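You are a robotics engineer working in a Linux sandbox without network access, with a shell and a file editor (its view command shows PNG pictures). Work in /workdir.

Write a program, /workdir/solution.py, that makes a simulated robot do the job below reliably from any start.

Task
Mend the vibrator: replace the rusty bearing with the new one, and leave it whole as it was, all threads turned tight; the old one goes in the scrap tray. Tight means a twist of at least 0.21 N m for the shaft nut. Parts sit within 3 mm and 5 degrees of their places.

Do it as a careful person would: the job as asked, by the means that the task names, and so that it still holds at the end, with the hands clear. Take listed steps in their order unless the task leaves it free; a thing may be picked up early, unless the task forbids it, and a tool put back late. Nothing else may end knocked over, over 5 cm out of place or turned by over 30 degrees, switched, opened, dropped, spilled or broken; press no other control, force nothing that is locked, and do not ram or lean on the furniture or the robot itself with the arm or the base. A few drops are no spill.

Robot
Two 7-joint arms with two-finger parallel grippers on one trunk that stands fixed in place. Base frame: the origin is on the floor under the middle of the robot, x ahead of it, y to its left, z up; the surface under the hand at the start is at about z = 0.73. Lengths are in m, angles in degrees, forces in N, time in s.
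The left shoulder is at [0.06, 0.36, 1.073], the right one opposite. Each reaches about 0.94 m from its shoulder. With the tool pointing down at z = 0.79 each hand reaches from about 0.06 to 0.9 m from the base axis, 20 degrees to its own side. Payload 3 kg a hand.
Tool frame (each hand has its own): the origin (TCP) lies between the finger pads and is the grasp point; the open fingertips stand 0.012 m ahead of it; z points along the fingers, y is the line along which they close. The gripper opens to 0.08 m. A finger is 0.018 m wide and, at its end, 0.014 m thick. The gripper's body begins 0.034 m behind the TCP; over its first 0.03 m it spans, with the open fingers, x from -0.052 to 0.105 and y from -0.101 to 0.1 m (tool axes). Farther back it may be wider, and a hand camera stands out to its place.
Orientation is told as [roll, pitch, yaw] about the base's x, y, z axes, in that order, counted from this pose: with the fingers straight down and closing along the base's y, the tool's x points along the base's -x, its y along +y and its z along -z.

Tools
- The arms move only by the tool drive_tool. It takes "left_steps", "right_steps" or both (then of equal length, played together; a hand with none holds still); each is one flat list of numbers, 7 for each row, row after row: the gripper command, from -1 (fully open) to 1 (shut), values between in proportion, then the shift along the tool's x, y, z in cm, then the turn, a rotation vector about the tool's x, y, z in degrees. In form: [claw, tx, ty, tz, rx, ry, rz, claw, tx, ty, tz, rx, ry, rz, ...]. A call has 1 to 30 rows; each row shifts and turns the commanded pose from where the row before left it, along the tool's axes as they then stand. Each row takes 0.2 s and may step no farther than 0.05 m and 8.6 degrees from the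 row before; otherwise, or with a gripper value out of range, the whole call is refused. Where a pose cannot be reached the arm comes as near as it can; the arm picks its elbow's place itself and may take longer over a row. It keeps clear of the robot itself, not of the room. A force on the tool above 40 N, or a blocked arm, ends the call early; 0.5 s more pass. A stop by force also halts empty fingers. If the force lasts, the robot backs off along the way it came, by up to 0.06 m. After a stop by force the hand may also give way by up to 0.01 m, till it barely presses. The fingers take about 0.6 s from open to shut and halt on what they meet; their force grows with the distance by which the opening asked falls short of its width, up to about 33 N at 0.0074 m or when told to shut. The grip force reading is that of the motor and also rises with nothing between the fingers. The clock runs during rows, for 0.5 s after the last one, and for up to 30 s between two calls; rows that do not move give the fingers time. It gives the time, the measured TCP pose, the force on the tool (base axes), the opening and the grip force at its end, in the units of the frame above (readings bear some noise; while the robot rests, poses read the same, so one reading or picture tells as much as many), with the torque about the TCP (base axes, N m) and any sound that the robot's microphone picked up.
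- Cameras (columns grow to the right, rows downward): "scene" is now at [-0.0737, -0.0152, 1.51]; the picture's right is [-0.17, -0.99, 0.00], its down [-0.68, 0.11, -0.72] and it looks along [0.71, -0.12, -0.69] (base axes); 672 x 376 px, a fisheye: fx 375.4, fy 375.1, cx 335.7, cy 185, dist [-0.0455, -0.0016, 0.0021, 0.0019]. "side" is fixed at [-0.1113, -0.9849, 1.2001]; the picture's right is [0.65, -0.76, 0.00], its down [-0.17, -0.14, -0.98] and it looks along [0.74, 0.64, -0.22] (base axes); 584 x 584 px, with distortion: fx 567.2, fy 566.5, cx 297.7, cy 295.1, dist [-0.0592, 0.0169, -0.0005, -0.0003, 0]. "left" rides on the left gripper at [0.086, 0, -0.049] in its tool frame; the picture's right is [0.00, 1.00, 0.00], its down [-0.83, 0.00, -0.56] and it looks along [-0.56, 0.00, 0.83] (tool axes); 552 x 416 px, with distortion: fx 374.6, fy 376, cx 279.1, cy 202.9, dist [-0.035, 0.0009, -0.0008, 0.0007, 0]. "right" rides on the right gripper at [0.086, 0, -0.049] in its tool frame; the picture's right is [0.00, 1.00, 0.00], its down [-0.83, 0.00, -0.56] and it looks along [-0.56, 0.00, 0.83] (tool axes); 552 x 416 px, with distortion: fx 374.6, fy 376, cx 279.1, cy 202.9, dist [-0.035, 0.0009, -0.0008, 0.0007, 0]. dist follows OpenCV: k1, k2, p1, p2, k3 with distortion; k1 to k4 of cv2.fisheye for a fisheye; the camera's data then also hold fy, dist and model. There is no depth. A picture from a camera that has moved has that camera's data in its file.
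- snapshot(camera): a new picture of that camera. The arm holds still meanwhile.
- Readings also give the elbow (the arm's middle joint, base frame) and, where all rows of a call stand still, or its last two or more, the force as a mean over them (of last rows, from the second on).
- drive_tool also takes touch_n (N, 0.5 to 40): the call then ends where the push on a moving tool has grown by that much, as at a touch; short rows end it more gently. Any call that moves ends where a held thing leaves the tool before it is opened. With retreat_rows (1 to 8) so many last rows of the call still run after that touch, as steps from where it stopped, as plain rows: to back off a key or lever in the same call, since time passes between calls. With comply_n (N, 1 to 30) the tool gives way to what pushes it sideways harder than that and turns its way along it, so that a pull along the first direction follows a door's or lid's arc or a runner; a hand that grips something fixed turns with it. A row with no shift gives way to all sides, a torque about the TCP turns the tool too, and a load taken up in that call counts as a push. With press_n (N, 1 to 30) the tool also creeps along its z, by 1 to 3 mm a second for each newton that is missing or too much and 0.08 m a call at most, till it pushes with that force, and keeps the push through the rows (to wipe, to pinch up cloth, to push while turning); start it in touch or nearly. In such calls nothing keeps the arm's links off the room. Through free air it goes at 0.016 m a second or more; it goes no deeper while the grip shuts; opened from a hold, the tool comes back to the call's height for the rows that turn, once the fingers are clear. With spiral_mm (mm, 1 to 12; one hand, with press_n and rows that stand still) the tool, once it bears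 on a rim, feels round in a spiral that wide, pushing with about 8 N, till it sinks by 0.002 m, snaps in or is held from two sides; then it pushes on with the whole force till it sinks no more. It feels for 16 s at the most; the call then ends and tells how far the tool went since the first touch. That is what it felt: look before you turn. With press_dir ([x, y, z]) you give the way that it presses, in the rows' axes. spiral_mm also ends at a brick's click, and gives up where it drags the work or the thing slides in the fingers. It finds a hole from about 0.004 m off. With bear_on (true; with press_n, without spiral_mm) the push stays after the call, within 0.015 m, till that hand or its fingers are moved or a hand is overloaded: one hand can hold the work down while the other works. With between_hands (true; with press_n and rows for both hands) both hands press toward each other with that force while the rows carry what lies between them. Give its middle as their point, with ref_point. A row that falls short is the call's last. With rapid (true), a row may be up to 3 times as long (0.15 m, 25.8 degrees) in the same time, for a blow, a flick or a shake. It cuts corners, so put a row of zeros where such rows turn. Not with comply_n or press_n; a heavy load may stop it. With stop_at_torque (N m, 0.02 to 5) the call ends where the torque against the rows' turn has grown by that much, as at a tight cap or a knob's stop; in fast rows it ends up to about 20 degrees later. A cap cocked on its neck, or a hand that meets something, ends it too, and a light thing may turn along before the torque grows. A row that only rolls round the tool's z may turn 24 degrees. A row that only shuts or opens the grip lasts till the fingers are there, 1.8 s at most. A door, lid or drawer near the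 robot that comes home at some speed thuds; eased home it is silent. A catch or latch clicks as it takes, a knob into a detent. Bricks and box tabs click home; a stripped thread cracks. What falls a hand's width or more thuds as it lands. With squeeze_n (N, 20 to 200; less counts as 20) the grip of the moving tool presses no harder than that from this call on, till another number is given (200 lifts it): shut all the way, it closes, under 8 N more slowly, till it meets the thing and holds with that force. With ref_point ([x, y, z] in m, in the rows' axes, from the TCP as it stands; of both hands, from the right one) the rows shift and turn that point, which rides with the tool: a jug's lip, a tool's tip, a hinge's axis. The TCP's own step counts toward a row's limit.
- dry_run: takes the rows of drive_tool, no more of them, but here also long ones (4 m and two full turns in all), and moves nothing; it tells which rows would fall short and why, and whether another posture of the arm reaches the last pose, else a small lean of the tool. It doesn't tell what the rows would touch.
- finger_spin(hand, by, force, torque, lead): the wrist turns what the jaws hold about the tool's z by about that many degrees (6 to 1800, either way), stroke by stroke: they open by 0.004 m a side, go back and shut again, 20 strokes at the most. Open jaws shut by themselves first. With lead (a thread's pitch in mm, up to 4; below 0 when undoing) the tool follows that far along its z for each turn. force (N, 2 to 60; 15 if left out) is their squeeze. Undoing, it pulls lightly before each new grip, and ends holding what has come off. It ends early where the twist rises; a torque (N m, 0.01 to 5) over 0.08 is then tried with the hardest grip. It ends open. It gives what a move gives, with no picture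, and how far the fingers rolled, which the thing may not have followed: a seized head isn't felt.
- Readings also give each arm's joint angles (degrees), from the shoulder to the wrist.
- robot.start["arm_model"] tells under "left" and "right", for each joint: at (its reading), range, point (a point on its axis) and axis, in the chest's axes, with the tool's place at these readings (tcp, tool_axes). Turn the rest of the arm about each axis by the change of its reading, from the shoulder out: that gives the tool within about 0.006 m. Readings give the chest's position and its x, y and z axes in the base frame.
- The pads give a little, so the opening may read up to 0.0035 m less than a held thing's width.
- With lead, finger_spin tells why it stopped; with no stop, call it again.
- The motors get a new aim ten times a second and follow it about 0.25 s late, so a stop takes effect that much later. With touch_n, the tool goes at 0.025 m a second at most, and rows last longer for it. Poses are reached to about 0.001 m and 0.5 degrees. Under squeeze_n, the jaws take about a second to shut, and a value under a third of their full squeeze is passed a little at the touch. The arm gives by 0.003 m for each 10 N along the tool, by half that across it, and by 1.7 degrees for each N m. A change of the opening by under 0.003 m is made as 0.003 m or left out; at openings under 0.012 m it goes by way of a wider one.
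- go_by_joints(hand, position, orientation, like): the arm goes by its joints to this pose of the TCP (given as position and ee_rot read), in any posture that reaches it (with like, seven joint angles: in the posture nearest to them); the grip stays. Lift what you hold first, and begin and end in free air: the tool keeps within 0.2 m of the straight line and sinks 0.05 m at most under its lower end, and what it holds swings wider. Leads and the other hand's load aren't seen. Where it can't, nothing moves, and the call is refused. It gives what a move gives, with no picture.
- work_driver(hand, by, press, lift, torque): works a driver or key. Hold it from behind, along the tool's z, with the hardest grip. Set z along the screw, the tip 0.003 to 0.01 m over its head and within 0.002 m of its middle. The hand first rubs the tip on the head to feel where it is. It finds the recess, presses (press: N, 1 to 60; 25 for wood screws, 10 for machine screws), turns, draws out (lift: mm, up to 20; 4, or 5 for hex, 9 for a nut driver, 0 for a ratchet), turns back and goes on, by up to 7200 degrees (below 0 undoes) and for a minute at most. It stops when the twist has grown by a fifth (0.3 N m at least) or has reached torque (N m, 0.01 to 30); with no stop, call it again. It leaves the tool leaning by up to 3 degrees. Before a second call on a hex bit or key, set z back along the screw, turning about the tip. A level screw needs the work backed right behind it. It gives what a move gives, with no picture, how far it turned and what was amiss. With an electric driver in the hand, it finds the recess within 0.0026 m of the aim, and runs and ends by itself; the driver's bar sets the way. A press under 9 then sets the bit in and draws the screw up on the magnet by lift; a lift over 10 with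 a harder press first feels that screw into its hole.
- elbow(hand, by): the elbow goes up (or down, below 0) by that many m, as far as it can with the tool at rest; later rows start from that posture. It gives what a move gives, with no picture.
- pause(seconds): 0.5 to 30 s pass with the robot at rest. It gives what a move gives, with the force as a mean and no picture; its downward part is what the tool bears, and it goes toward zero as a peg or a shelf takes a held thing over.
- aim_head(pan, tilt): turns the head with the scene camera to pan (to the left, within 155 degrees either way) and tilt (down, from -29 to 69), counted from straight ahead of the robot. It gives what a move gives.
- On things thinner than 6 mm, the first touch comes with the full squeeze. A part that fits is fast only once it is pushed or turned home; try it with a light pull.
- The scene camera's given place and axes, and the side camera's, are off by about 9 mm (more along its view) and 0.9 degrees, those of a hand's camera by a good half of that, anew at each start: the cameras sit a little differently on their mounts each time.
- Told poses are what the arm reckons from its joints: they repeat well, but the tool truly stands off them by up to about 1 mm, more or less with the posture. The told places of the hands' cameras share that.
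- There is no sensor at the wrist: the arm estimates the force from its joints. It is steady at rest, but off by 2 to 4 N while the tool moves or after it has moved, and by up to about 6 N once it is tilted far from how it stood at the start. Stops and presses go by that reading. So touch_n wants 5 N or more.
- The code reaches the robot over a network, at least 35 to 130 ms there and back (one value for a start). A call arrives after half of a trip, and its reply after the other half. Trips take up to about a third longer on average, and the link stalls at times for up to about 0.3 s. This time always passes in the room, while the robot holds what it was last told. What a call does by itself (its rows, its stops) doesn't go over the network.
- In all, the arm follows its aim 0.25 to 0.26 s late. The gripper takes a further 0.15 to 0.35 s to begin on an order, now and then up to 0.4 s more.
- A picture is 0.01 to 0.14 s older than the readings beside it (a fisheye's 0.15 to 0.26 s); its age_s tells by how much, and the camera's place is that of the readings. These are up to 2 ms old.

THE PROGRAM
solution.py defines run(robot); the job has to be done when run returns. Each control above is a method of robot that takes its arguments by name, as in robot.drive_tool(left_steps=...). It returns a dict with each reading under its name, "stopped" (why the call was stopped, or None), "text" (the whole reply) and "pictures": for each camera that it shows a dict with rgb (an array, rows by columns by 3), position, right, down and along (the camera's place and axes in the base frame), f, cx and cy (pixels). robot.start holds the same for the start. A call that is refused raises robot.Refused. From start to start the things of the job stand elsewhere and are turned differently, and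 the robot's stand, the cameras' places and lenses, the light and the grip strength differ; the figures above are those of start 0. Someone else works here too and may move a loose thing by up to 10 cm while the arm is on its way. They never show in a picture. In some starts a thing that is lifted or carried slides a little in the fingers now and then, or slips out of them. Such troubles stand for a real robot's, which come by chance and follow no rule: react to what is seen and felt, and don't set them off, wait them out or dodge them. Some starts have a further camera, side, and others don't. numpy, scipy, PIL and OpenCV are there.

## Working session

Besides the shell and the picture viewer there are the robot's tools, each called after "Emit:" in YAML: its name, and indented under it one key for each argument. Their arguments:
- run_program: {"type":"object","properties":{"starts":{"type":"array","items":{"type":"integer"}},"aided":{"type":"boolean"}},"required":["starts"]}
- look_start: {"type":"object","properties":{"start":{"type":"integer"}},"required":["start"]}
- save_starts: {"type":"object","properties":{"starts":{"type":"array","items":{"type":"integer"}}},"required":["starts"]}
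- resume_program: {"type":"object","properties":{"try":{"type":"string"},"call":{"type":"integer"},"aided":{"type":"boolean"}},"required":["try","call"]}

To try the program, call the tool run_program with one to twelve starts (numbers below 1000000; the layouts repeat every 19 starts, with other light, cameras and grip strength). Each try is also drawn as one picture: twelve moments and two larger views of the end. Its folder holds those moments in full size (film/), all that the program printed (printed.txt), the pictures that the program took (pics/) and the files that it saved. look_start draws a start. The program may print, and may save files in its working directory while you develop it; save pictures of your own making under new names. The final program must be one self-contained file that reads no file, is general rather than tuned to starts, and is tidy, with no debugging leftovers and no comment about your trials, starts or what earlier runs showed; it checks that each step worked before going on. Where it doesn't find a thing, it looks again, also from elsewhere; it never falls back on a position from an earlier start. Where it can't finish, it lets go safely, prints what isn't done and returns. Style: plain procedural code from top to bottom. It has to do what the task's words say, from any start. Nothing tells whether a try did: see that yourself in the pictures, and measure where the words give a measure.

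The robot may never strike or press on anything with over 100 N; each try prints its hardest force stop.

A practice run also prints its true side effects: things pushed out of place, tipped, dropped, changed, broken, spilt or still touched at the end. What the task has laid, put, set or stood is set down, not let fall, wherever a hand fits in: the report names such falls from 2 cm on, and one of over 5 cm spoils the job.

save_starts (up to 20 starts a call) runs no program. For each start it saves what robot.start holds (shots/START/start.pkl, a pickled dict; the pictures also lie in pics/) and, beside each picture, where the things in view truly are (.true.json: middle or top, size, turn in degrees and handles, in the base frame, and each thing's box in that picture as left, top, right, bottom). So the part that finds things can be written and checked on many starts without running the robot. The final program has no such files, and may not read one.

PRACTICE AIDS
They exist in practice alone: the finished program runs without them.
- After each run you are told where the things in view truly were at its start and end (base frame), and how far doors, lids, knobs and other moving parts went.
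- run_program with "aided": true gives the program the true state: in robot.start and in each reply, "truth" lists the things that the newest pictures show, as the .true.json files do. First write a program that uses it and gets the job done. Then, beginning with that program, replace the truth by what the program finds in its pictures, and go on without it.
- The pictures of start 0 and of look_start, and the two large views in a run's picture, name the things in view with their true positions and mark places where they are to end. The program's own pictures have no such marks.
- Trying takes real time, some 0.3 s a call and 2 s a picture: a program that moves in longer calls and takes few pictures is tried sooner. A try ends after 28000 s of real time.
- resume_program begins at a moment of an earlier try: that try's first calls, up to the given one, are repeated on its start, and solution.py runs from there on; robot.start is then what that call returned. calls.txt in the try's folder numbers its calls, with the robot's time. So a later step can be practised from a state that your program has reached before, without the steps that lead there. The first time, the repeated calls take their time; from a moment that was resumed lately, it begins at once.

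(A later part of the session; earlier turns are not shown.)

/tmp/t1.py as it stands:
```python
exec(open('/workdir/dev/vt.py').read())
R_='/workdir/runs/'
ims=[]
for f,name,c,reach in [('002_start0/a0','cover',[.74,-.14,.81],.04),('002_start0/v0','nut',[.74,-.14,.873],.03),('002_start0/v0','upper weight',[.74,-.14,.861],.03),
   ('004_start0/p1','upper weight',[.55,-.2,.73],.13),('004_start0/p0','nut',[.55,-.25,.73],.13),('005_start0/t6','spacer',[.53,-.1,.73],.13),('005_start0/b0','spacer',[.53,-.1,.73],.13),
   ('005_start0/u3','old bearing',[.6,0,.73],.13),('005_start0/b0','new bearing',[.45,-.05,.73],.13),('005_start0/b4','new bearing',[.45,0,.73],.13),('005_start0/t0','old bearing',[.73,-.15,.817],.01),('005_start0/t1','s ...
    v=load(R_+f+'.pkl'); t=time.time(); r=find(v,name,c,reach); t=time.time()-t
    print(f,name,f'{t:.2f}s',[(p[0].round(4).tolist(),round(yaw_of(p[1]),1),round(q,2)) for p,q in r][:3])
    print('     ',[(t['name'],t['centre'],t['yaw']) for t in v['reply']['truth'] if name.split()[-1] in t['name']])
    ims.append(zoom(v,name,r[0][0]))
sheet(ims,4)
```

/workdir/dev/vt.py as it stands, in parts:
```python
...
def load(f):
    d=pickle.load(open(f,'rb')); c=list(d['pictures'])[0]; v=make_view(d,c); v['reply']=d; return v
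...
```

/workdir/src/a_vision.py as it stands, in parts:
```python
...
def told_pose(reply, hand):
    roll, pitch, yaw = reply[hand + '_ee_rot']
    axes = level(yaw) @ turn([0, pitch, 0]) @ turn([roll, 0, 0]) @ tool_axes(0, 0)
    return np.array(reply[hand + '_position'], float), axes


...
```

View /tmp/m.png

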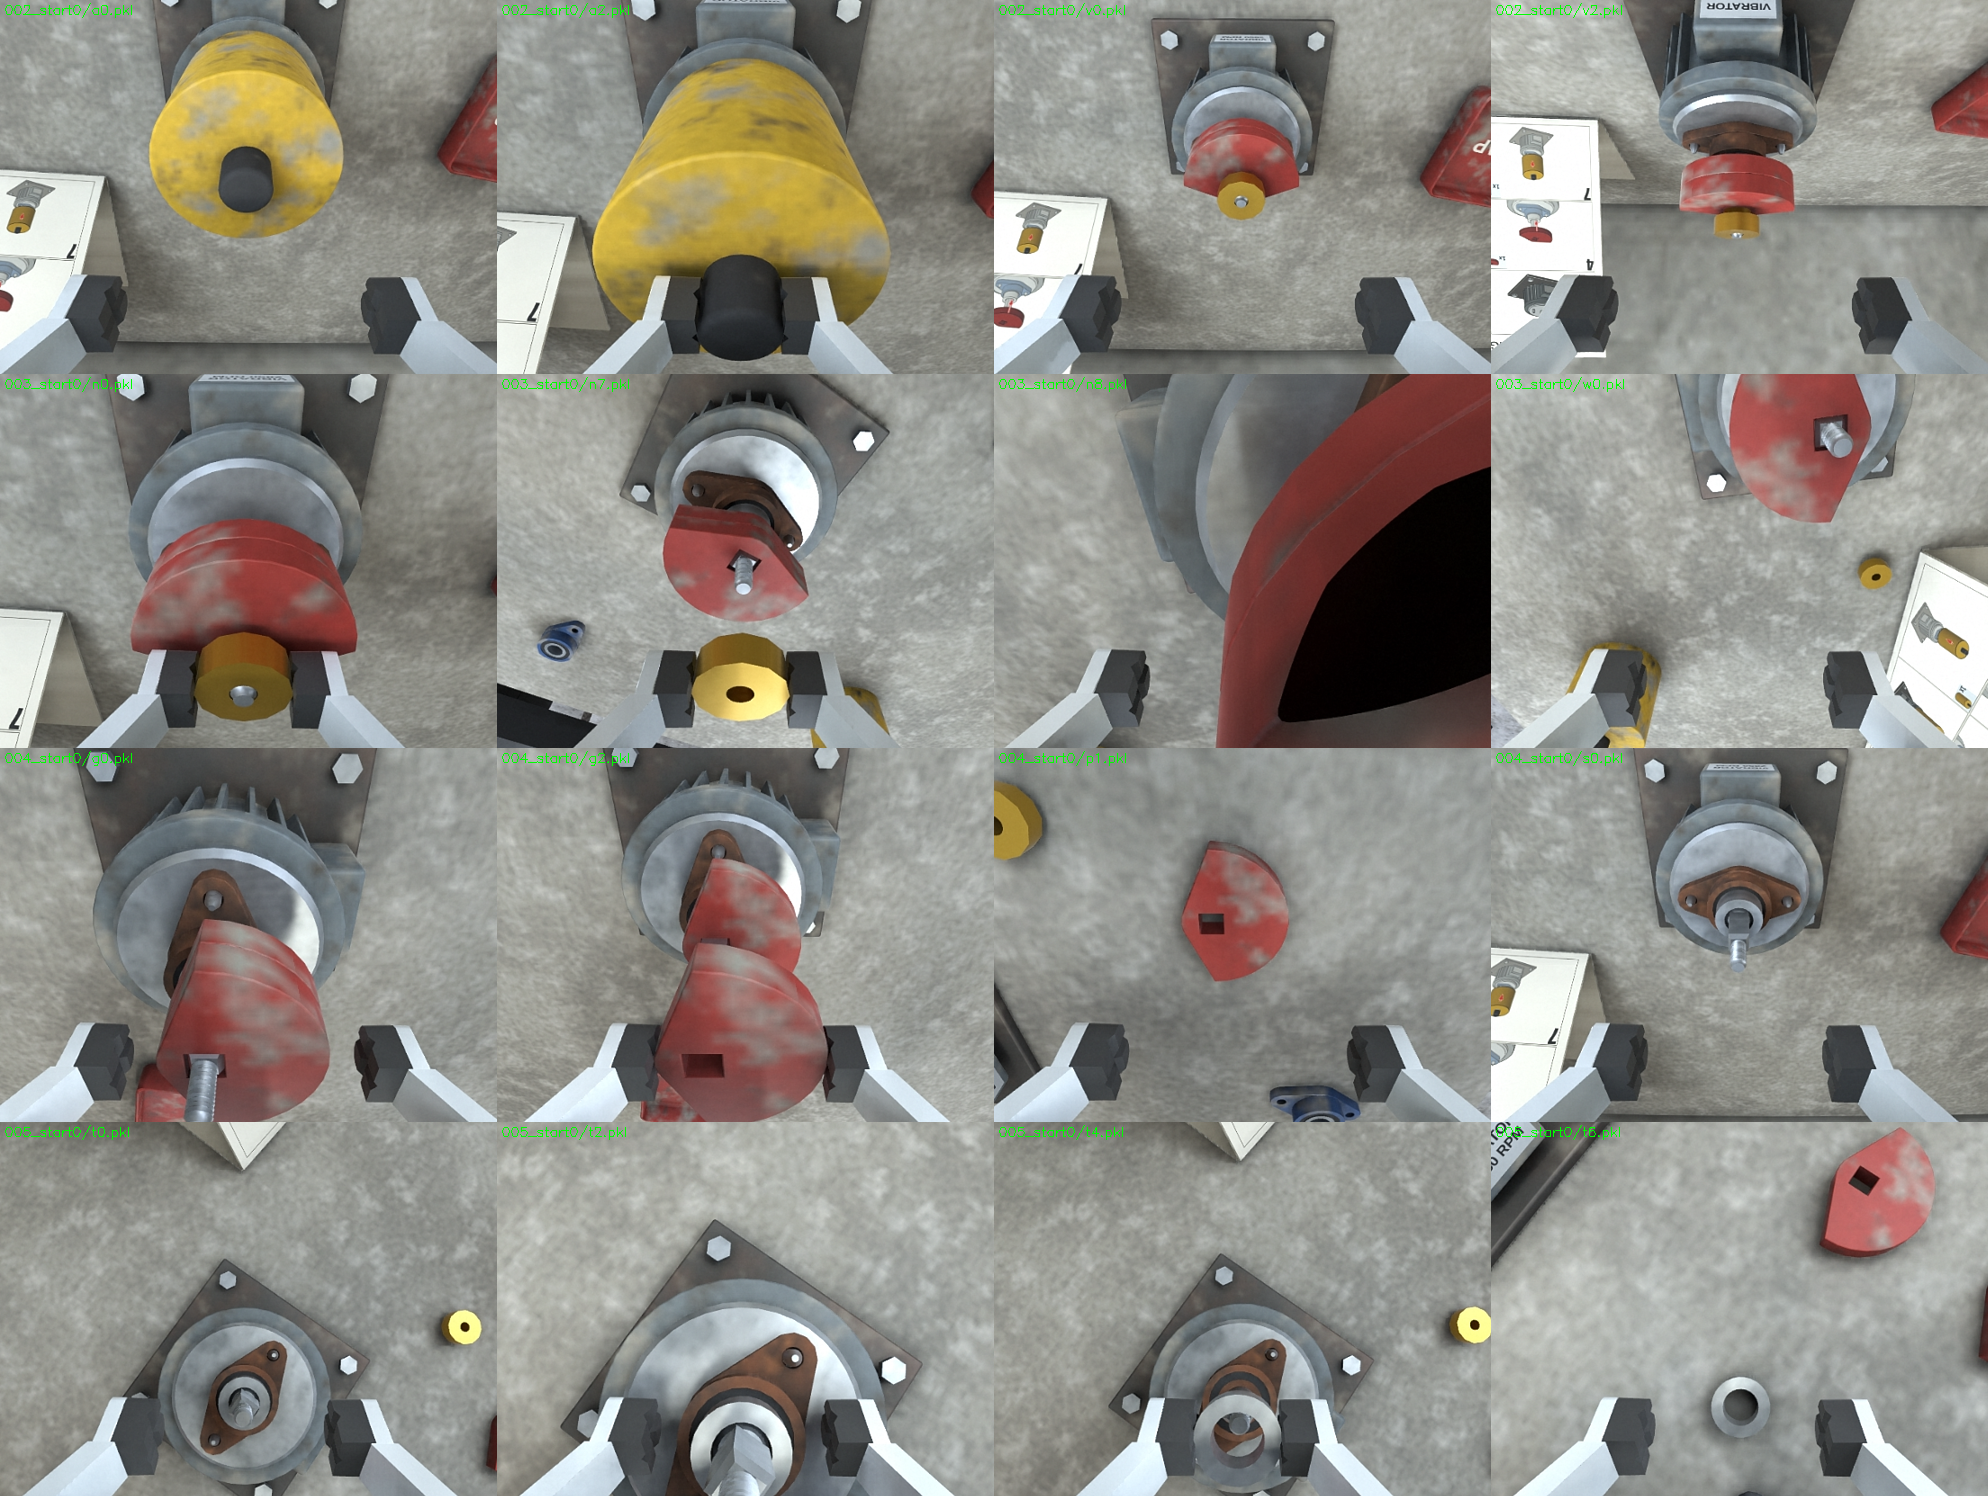

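```bash
cd /workdir; python - <<'E'
import pickle
for f in ['runs/002_start0/a0.pkl','runs/005_start0/b4.pkl']:
    d=pickle.load(open(f,'rb')); print(d.keys()); print(d['text'][:600]); print({k:v for k,v in d['pictures']['right'].items() if k!='rgb'})
E
grep -B2 "snap b4" runs/005_start0/printed.txt; cat runs/005_start0/pics/111_right.json
```

```text
dict_keys(['stopped', 'text', 'taken', 'truth', 'pictures'])
taken
{'position': array([ 0.6444, -0.1497,  1.0388]), 'right': array([-3.0e-04,  1.0e+00,  1.7e-03]), 'down': array([ 8.271e-01, -7.000e-04,  5.620e-01]), 'along': array([ 0.562 ,  0.0016, -0.8271]), 'f': 374.6, 'cx': 279.1, 'cy': 202.9, 'fy': 376.0, 'dist': array([-0.035 ,  0.0009, -0.0008,  0.0007,  0.    ]), 'model': 'radial', 'age_s': 0.09}
dict_keys(['stopped', 'text', 'taken', 'truth', 'pictures'])
taken
{'position': array([0.4684, 0.026 , 0.8835]), 'right': array([-0.8194, -0.5732,  0.0029]), 'down': array([-0.5679,  0.811 , -0.1408]), 'along': array([ 0.0783, -0.117 , -0.99  ]), 'f': 374.6, 'cx': 279.1, 'cy': 202.9, 'fy': 376.0, 'dist': array([-0.035 ,  0.0009, -0.0008,  0.0007,  0.    ]), 'model': 'radial', 'age_s': 0.069}
[409.2] fine right p=[0.4501, 0.0502, 0.7904] e=[0.3, 41.7, 125.2] F=[-1.6, -0.4, -1.8] M=[-0.05, -0.09, 0.21] o=0.0603 g=0.0 stop=None
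[410.2] fine right p=[0.4499, 0.0506, 0.7891] e=[0.3, 42.4, 125.2] F=[-1.2, -1.6, -1.9] M=[0.1, -0.13, 0.3] o=0.0603 g=0.0 stop=None
snap b4 right
{"position": [0.7485, -0.1756, 1.0241], "right": [-0.8204, -0.5719, 0.0051], "down": [-0.5673, 0.8125, -0.1341], "along": [0.0726, -0.1129, -0.991], "f": 374.6, "cx": 279.1, "cy": 202.9, "fy": 376.0, "dist": [-0.035, 0.0009, -0.0008, 0.0007, 0], "model": "radial", "age_s": 0.062}
```

```bash
cd /workdir; cat > /tmp/t0.py <<'E'
exec(open('/workdir/dev/vt.py').read())
for i in range(19):
    s=pickle.load(open(f'shots/{i}/start.pkl','rb'))
    for h in ('left','right'):
        p,R=told_pose(s,h); c=s['pictures'][h]
        print(i,h,(c['position']-p)@R,c['along']@R,c['right']@R,c['f'],c['cx'],end=' | ')
    print()
E
python /tmp/t0.py
```

```text
0 left [ 0.0866  0.0005 -0.0493] [-0.5614  0.0009  0.8275] [-0.0003  1.     -0.0014] 374.6 279.1 | 0 right [ 0.0855 -0.0001 -0.0489] [-0.562   0.0016  0.8271] [ 0.0005  1.     -0.0015] 374.6 279.1 | 
1 left [ 0.0867 -0.0001 -0.0497] [-0.5611 -0.0005  0.8277] [-0.0001  1.      0.0004] 374.6 279.1 | 1 right [ 0.0857  0.0009 -0.0493] [-0.5609 -0.0004  0.8279] [-0.0004  1.      0.0002] 374.6 279.1 | 
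2 left [ 0.0868 -0.0005 -0.0493] [-0.5625  0.0019  0.8268] [ 0.001   1.     -0.0016] 374.6 279.1 | 2 right [ 0.0861  0.0003 -0.0492] [-0.5623  0.0004  0.827 ] [ 0.0003  1.     -0.0003] 374.6 279.1 | 
3 left [ 0.0887 -0.001  -0.048 ] [-0.5632  0.0007  0.8263] [ 0.0004  1.     -0.0007] 374.6 279.1 | 3 right [ 0.0865  0.0007 -0.0495] [-0.5638  0.0016  0.8259] [ 0.001   1.     -0.0013] 374.6 279.1 | 
4 left [ 0.0865  0.0007 -0.0497] [-0.5631  0.0001  0.8264] [ 0.  1. -0.] 374.6 279.1 | 4 right [ 0.0854  0.0004 -0.0492] [-0.5635 -0.0004  0.8262] [-0.0005  1.      0.0002] 374.6 279.1 | 
5 left [ 0.085   0.0003 -0.0495] [-0.5626  0.0002  0.8267] [-0.0017  1.     -0.0015] 374.6 279.1 | 5 right [ 0.0861 -0.001  -0.0494] [-0.5625  0.0002  0.8268] [-0.0011  1.     -0.001 ] 374.6 279.1 | 
6 left [ 0.0865  0.0006 -0.0494] [-0.5624  0.0005  0.827 ] [ 0.0004  1.     -0.0003] 374.6 279.1 | 6 right [ 0.0852  0.0002 -0.0492] [-0.5622  0.001   0.827 ] [ 0.0006  1.     -0.0008] 374.6 279.1 | 
7 left [ 0.0869  0.0005 -0.0496] [-0.5616  0.0012  0.8273] [ 0.0008  1.     -0.0009] 374.6 279.1 | 7 right [ 0.0845  0.0005 -0.0481] [-0.5613 -0.0003  0.8276] [0.0003 1.     0.0007] 374.6 279.1 | 
8 left [ 0.0868  0.     -0.0493] [-0.5631  0.0008  0.8263] [ 0.0007  1.     -0.0004] 374.6 279.1 | 8 right [ 0.0857  0.0009 -0.0496] [-0.5625  0.0011  0.8268] [ 0.0014  1.     -0.0005] 374.6 279.1 | 
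9 left [ 0.0852 -0.0011 -0.0481] [-0.5634 -0.002   0.8262] [-0.001   1.      0.0016] 374.6 279.1 | 9 right [ 0.0869  0.0002 -0.0495] [-0.5638 -0.0011  0.826 ] [-0.001   1.      0.0006] 374.6 279.1 | 
10 left [ 0.0856  0.0008 -0.0493] [-0.5622 -0.0005  0.827 ] [-0.0013  1.     -0.0002] 374.6 279.1 | 10 right [ 0.0856 -0.0005 -0.0494] [-0.5612 -0.      0.8277] [-0.0002  1.     -0.    ] 374.6 279.1 | 
11 left [ 0.0856  0.0009 -0.0495] [-0.5614  0.0002  0.8275] [ 0.0001  1.     -0.0002] 374.6 279.1 | 11 right [ 0.0856 -0.0004 -0.0494] [-0.5615 -0.0002  0.8275] [0.0007 1.     0.0006] 374.6 279.1 | 
12 left [ 0.086  -0.0007 -0.0494] [-0.5637  0.0008  0.8259] [-0.0002  1.     -0.0012] 374.6 279.1 | 12 right [ 0.0864  0.0002 -0.0488] [-0.5632 -0.0004  0.8264] [-0.0011  1.     -0.0003] 374.6 279.1 | 
13 left [ 0.0868  0.0006 -0.0494] [-0.5618 -0.0015  0.8273] [-0.0018  1.      0.0006] 374.6 279.1 | 13 right [ 0.0856  0.0006 -0.0492] [-0.5626 -0.0006  0.8268] [-0.0009  1.      0.0001] 374.6 279.1 | 
14 left [ 0.0862  0.0009 -0.0491] [-0.5614  0.0011  0.8276] [ 0.0008  1.     -0.0007] 374.6 279.1 | 14 right [ 0.0854  0.     -0.0493] [-0.5613  0.0009  0.8276] [-0.0003  1.     -0.0014] 374.6 279.1 | 
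15 left [ 0.0868  0.0005 -0.0494] [-0.5628 -0.002   0.8266] [-0.0013  1.      0.0016] 374.6 279.1 | 15 right [ 0.0856  0.0005 -0.0494] [-0.5622 -0.0013  0.827 ] [-0.0002  1.      0.0014] 374.6 279.1 | 
16 left [ 0.0852 -0.0009 -0.0496] [-0.562   0.0016  0.8271] [ 0.0004  1.     -0.0017] 374.6 279.1 | 16 right [ 0.0864 -0.0007 -0.0494] [-0.562   0.001   0.8271] [ 0.0005  1.     -0.0009] 374.6 279.1 | 
17 left [ 0.0855  0.0005 -0.0493] [-0.5609 -0.0001  0.8279] [-0.0005  1.     -0.0001] 374.6 279.1 | 17 right [ 0.0857 -0.0004 -0.0491] [-0.5606 -0.0006  0.8281] [-0.0006  1.      0.0003] 374.6 279.1 | 
18 left [ 0.0856  0.0006 -0.0494] [-0.562  -0.0005  0.8272] [0.0002 1.     0.0008] 374.6 279.1 | 18 right [ 0.0857 -0.0003 -0.0492] [-0.5619 -0.0007  0.8272] [0.0008 1.     0.0015] 374.6 279.1 | 
```

```bash
cd /workdir; cat > /tmp/t0.py <<'E'
exec(open('/workdir/dev/vt.py').read())
import re
for run in ('002','004','005','006'):
    last=None
    for l in open(f'runs/{run}_start0/printed.txt'):
        m=re.search(r'right p=(\[.*?\]) e=(\[.*?\]).* o=([\d.]+)',l)
        if m: last={'right_position':eval(m[1]),'right_ee_rot':eval(m[2]),'right_opening':float(m[3])}; tag=l.split()[1]
        m=re.match(r'snap (\w+) right',l)
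        if m:
            f=f'runs/{run}_start0/{m[1]}.pkl'; d=pickle.load(open(f,'rb')); c=d['pictures']['right']; p,R=told_pose(last,'right')
            d.update(last); pickle.dump(d,open(f,'wb'))
            print(run,m[1],tag,last['right_ee_rot'],((c['position']-p)@R*1000).round(1),c['along']@R,c['right']@R)
E
python /tmp/t0.py
```

```text
002 a0 go [0.0, 0.1, 0.0] [ 85.3  -0.1 -49.3] [-0.5634  0.0016  0.8261] [ 0.0003  1.     -0.0017]
002 a1 go [-0.1, -0.2, 0.0] [ 85.4   0.4 -49.3] [-0.5612  0.0003  0.8277] [-0.0001  1.     -0.0005]
002 a2 grip [-0.1, -0.2, 0.0] [ 85.5   0.3 -49.2] [-0.5625  0.0001  0.8268] [-0.0002  1.     -0.0002]
002 a3 go [0.2, 0.0, 0.1] [ 85.4   0.  -49.1] [-0.5621  0.0007  0.8271] [-0.0013  1.     -0.0018]
002 v0 go [0.1, -0.1, 0.0] [ 85.3   0.4 -49.2] [-0.5614  0.0002  0.8276] [-0.0008  1.     -0.0009]
002 v1 go [0.0, 0.0, 59.8] [ 85.6  -0.6 -49.2] [-0.5627  0.0006  0.8268] [-0.0014  1.0001 -0.0016]
002 v2 go [0.1, -35.0, 0.0] [ 85.7  -0.9 -48.9] [-0.5621 -0.001   0.8271] [-0.0019  1.     -0.0001]
002 v3 go [-0.2, -35.1, 45.0] [ 85.1  -0.  -48.7] [-0.5628  0.0006  0.8266] [-0.0002  1.     -0.0009]
002 v4 go [0.0, -34.7, -45.1] [ 85.4   0.5 -49.2] [-0.5611  0.0013  0.8277] [ 0.0001  1.     -0.0014]
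002 v5 go [0.1, -34.9, 90.1] [ 86.   -0.2 -49.3] [-0.5632 -0.0019  0.8263] [-0.0017  1.      0.0011]
004 p0 go [0.1, 0.0, -0.1] [ 85.4   0.1 -49.1] [-0.5615  0.0004  0.8274] [-0.0004  1.     -0.0008]
004 g0 go [0.1, 0.4, 90.0] [ 85.5  -0.5 -48.8] [-0.5644  0.0003  0.8255] [-0.0003  1.     -0.0006]
004 g1 grip [0.1, 0.3, 90.0] [ 85.6  -0.5 -49. ] [-0.5629  0.0001  0.8265] [-0.0004  1.     -0.0004]
004 g2 go [0.1, 0.3, 90.0] [ 85.6  -0.6 -49. ] [-0.5629  0.0007  0.8265] [-0.0004  1.     -0.0011]
004 p1 go [0.0, 0.3, 90.1] [ 85.7  -0.5 -49.2] [-0.5628 -0.0005  0.8266] [-0.0004  1.      0.0003]
004 g3 go [-0.2, -0.3, 90.0] [ 85.8  -0.8 -49.1] [-0.5638  0.0003  0.826 ] [-0.0008  1.     -0.0008]
004 g4 go [-0.2, -0.3, 90.2] [ 85.5  -0.6 -49. ] [-0.5634  0.      0.8262] [0.0002 1.     0.0002]
004 p2 go [-0.2, -0.3, 90.3] [ 85.5  -0.3 -49.3] [-0.5628 -0.0007  0.8266] [-0.0009  1.      0.0002]
004 g5 palm [-0.2, -0.2, 0.0] [ 85.7   0.5 -49.3] [-0.5625  0.0001  0.8269] [-0.0007  1.     -0.0006]
004 s0 go [-0.1, 0.3, 0.0] [ 85.5   0.2 -49.4] [-0.5622  0.0005  0.827 ] [-0.0006  1.     -0.001 ]
004 s1 go [0.5, -34.8, -0.3] [ 85.5   0.2 -48.7] [-0.5621 -0.0001  0.8271] [-0.0011  1.     -0.0006]
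004 s2 go [0.7, -35.4, 89.6] [ 85.7  -1.  -49.1] [-0.5626 -0.0021  0.8268] [-0.0011  1.      0.0017]
004 s3 go [4.4, 20.5, 9.1] [ 85.7   0.1 -49.6] [-0.5621  0.0009  0.8272] [ 0.0006  1.     -0.0008]
005 t0 fine [0.4, 42.0, 125.2] [ 86.3  -0.5 -49.1] [-0.5634 -0.      0.8262] [-0.0007  1.0001 -0.0005]
005 t1 fine [0.0, 41.7, 124.9] [ 86.2  -0.5 -48.8] [-0.5639 -0.0007  0.8258] [-0.0006  1.      0.0004]
005 t2 down [0.0, 41.7, 124.9] [ 86.2  -0.6 -49.4] [-0.564  -0.0007  0.8259] [-0.0006  1.      0.0004]
005 t3 grip [-0.4, 41.9, 124.7] [ 86.1  -0.6 -49.1] [-0.5627 -0.0004  0.8266] [-0.0011  1.0001 -0.0003]
005 t4 up [-0.4, 41.9, 124.6] [ 86.2  -0.7 -48.9] [-0.5629 -0.0007  0.8265] [0.0002 1.     0.001 ]
005 t5 down [-0.4, 41.9, 124.6] [ 86.1  -0.7 -49. ] [-0.5635 -0.0009  0.8261] [0.0004 1.     0.0013]
005 t6 up [-0.4, 41.8, 124.7] [ 86.   -0.6 -49.2] [-0.563  -0.0005  0.8265] [-0.0013  0.9999 -0.0003]
005 u0 down [0.1, 41.7, 125.0] [ 86.2  -0.9 -49. ] [-0.5633 -0.0008  0.8263] [-0.0006  1.0001  0.0006]
005 u1 grip [0.1, 41.7, 125.0] [ 86.3  -0.6 -49.1] [-0.5634 -0.0004  0.8261] [-0.      1.      0.0005]
005 u2 up [0.1, 41.7, 125.0] [ 86.3  -0.8 -49. ] [-0.563  -0.0001  0.8265] [-0.0002  0.9999 -0.0001]
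005 u3 up [0.2, 41.7, 125.1] [ 86.2  -0.5 -49.2] [-0.5628 -0.0006  0.8266] [-0.0008  1.      0.0001]
005 u4 fine [-0.3, 42.1, 124.8] [ 86.3  -0.4 -49. ] [-0.5636 -0.0008  0.8261] [-0.0013  0.9999  0.0001]
005 b0 go [-0.2, -0.4, -19.1] [ 85.5   0.6 -49.1] [-0.5625  0.0008  0.8268] [-0.0004  1.     -0.0013]
005 b1 fine [-0.1, 0.1, -18.8] [ 85.5   0.3 -49.1] [-0.5616  0.0006  0.8274] [ 0.0005  1.     -0.0003]
005 b2 grip [-0.1, 0.1, -18.8] [ 85.3   0.3 -49.3] [-0.5616  0.0012  0.8274] [ 0.0005  1.     -0.0013]
005 b3 go [-0.2, 42.1, 124.9] [ 86.5  -0.4 -48.7] [-0.5638 -0.0003  0.8259] [-0.0005  1.      0.0001]
005 b4 fine [0.3, 42.4, 125.2] [ 86.4  -0.7 -49. ] [-0.5636 -0.0009  0.826 ] [-0.001   1.      0.0004]
005 b5 grip [0.2, 42.4, 125.1] [ 86.3  -0.4 -49. ] [-0.5633  0.      0.8263] [ 0.  1. -0.]
005 b6 fine [0.2, 41.9, 125.2] [ 86.4  -0.8 -48.9] [-0.5637  0.0001  0.826 ] [-0.0005  1.     -0.0004]
005 b7 down [0.2, 41.9, 125.2] [ 86.2  -0.7 -48.8] [-0.5635 -0.0008  0.8261] [-0.0012  1.      0.0003]
006 a0 up [0.1, 41.9, 125.1] [ 86.3  -0.6 -49.1] [-0.5639  0.      0.8259] [-0.  1. -0.]
006 a1 fine [-0.1, 42.0, 124.6] [ 86.1  -0.6 -49.2] [-0.5627 -0.0005  0.8268] [-0.0001  1.      0.0005]
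006 a2 fine [-0.1, 42.0, 124.7] [ 86.1  -0.6 -49.2] [-0.563  -0.0002  0.8264] [-0.001   1.     -0.0005]
006 a3 down [-0.1, 42.0, 124.7] [ 86.3  -0.5 -48.9] [-0.5629 -0.0006  0.8266] [-0.0013  1.     -0.0002]
006 a4 up [-0.1, 42.0, 124.7] [ 86.3  -0.5 -49.2] [-0.5632 -0.0003  0.8264] [-0.0008  1.     -0.0002]
006 w00 fine [-0.1, 0.1, 89.8] [ 85.5  -0.5 -49.3] [-0.5632  0.0008  0.8263] [ 0.0003  1.     -0.0006]
006 w01 grip [-0.1, 0.1, 89.9] [ 85.8  -0.2 -49.3] [-0.5631  0.0003  0.8263] [-0.0011  1.     -0.001 ]
006 w02 fine [0.0, 0.1, 89.9] [ 86.1  -0.4 -49.3] [-0.5632 -0.0007  0.8263] [-0.0005  1.      0.0006]
006 w03 down [-0.1, 0.1, 89.9] [ 85.7  -0.6 -49.4] [-0.5636  0.0003  0.826 ] [-0.0007  1.     -0.0009]
006 w04 down [0.0, 0.1, 89.9] [ 86.   -0.5 -49.3] [-0.5633 -0.0007  0.8262] [-0.0011  1.      0.0002]
006 w05 up [-0.1, 0.1, 89.9] [ 85.6  -0.5 -48.9] [-0.5634  0.0006  0.8262] [-0.001   1.     -0.0014]
006 w10 fine [-0.1, 0.1, 89.9] [ 85.7  -0.5 -49. ] [-0.5635  0.0004  0.8261] [-0.0012  1.     -0.0011]
006 w11 grip [-0.1, 0.1, 89.8] [ 85.6  -0.5 -49.2] [-0.5633  0.0007  0.8262] [ 0.0004  1.     -0.0005]
006 w12 fine [-0.1, 0.1, 89.9] [ 85.8  -0.6 -49.3] [-0.5635  0.      0.826 ] [-0.001   1.     -0.0007]
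006 w13 down [-0.1, 0.1, 89.8] [ 86.1  -0.8 -49. ] [-0.5637  0.0007  0.8259] [ 0.0005  1.     -0.0006]
006 w14 down [-0.1, 0.1, 89.9] [ 86.1  -0.6 -49.1] [-0.5636 -0.0003  0.826 ] [-0.0012  1.     -0.0005]
006 w15 up [-0.1, 0.1, 89.9] [ 85.8  -0.7 -49. ] [-0.5634  0.0001  0.8261] [-0.0007  1.     -0.0006]
006 n0 fine [-0.1, 0.1, 89.9] [ 85.8  -0.8 -49. ] [-0.5631 -0.0001  0.8263] [-0.0011  1.     -0.0006]
006 n1 grip [-0.1, 0.1, 89.9] [ 85.6  -0.3 -49. ] [-0.5631 -0.0002  0.8264] [-0.0012  1.     -0.0005]
006 n2 fine [-0.3, 0.1, 179.7] [ 86.5  -0.  -48.8] [-0.5626 -0.0019  0.8267] [-0.0012  1.      0.0016]
006 n3 down [-0.3, 0.1, 179.7] [ 86.7  -0.1 -49. ] [-0.5628 -0.0017  0.8266] [-0.0011  1.      0.0014]
```

```bash
cd /workdir; python /tmp/t1.py
```

```text
002_start0/a0 cover 0.09s [([0.7313, -0.1507, 0.81], np.float64(0.0), 0.37), ([0.7171, -0.1508, 0.81], np.float64(0.0), 0.17), ([0.7114, -0.1359, 0.81], np.float64(0.0), 0.16)]
      [('weight cover', [0.73, -0.15, 0.867], -90.0)]
002_start0/v0 nut 0.09s [([0.7304, -0.1494, 0.873], np.float64(0.0), 0.75), ([0.7304, -0.1493, 0.873], np.float64(0.0), 0.75), ([0.72, -0.1505, 0.873], np.float64(0.0), 0.23)]
      [('shaft nut', [0.73, -0.15, 0.881], -90.0)]
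002_start0/v0 upper weight 0.10s [([0.7197, -0.152, 0.861], np.float64(72.0), 0.29), ([0.7293, -0.1315, 0.861], np.float64(-118.1), 0.25), ([0.7143, -0.1411, 0.861], np.float64(170.6), 0.24)]
      [('half-moon weight', [0.718, -0.15, 0.855], -90.0), ('half-moon weight', [0.718, -0.15, 0.867], -90.0), ('weight cover', [0.5, -0.449, 0.786], -90.0)]
004_start0/p1 upper weight 0.32s [([0.5134, -0.2505, 0.73], np.float64(-179.8), 0.82), ([0.4889, -0.2512, 0.73], np.float64(0.9), 0.27), ([0.4919, -0.2608, 0.73], np.float64(28.7), 0.21)]
      [('half-moon weight', [0.718, -0.15, 0.855], -90.0), ('half-moon weight', [0.501, -0.251, 0.736], -90.0), ('weight cover', [0.5, -0.449, 0.786], -90.0)]
004_start0/p0 nut 0.13s [([0.6006, -0.3001, 0.73], np.float64(0.0), 0.81), ([0.5949, -0.3001, 0.73], np.float64(0.0), 0.22), ([0.5929, -0.3012, 0.73], np.float64(0.0), 0.19)]
      [('shaft nut', [0.6, -0.301, 0.738], 88.0)]
005_start0/t6 spacer 0.17s [([0.4997, -0.1203, 0.73], np.float64(0.0), 0.88), ([0.5029, -0.1136, 0.73], np.float64(0.0), 0.27), ([0.5004, -0.1146, 0.73], np.float64(0.0), 0.27)]
      [('spacer collar', [0.499, -0.121, 0.736], -88.0)]
005_start0/b0 spacer 0.20s [([0.4996, -0.1206, 0.73], np.float64(0.0), 0.79), ([0.4448, -0.0715, 0.73], np.float64(0.0), 0.43), ([0.442, -0.0733, 0.73], np.float64(0.0), 0.43)]
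      [('spacer collar', [0.499, -0.121, 0.736], -88.0)]
005_start0/u3 old bearing 0.22s [([0.6012, -0.0202, 0.73], np.float64(89.8), 0.83), ([0.6025, -0.0076, 0.73], np.float64(101.0), 0.17), ([0.6019, -0.0318, 0.73], np.float64(70.7), 0.17)]
      [('new bearing', [0.436, -0.071, 0.74], -19.0), ('rusty bearing', [0.601, -0.021, 0.74], -90.0)]
005_start0/b0 new bearing 0.21s [([0.4368, -0.0709, 0.73], np.float64(160.9), 0.77), ([0.4293, -0.0669, 0.73], np.float64(154.6), 0.28), ([0.4459, -0.0738, 0.73], np.float64(142.6), 0.25)]
      [('new bearing', [0.436, -0.071, 0.74], -19.0), ('rusty bearing', [0.601, -0.021, 0.74], -90.0)]
005_start0/b4 new bearing 0.18s [([0.451, 0.0513, 0.73], np.float64(89.4), 0.77), ([0.4624, 0.0489, 0.73], np.float64(67.6), 0.18), ([0.4514, 0.0647, 0.73], np.float64(106.5), 0.17)]
      [('new bearing', [0.45, 0.05, 0.74], 89.0), ('rusty bearing', [0.601, -0.021, 0.74], -90.0)]
005_start0/t0 old bearing 0.04s [([0.7305, -0.1492, 0.817], np.float64(90.0), 0.65)]
      [('new bearing', [0.436, -0.072, 0.74], -19.0), ('rusty bearing', [0.73, -0.15, 0.827], -90.0)]
005_start0/t1 spacer 0.08s [([0.7304, -0.1494, 0.837], np.float64(0.0), 0.68), ([0.7282, -0.1575, 0.837], np.float64(0.0), 0.35), ([0.7261, -0.1536, 0.837], np.float64(0.0), 0.31)]
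      [('spacer collar', [0.73, -0.15, 0.843], -90.0)]
```

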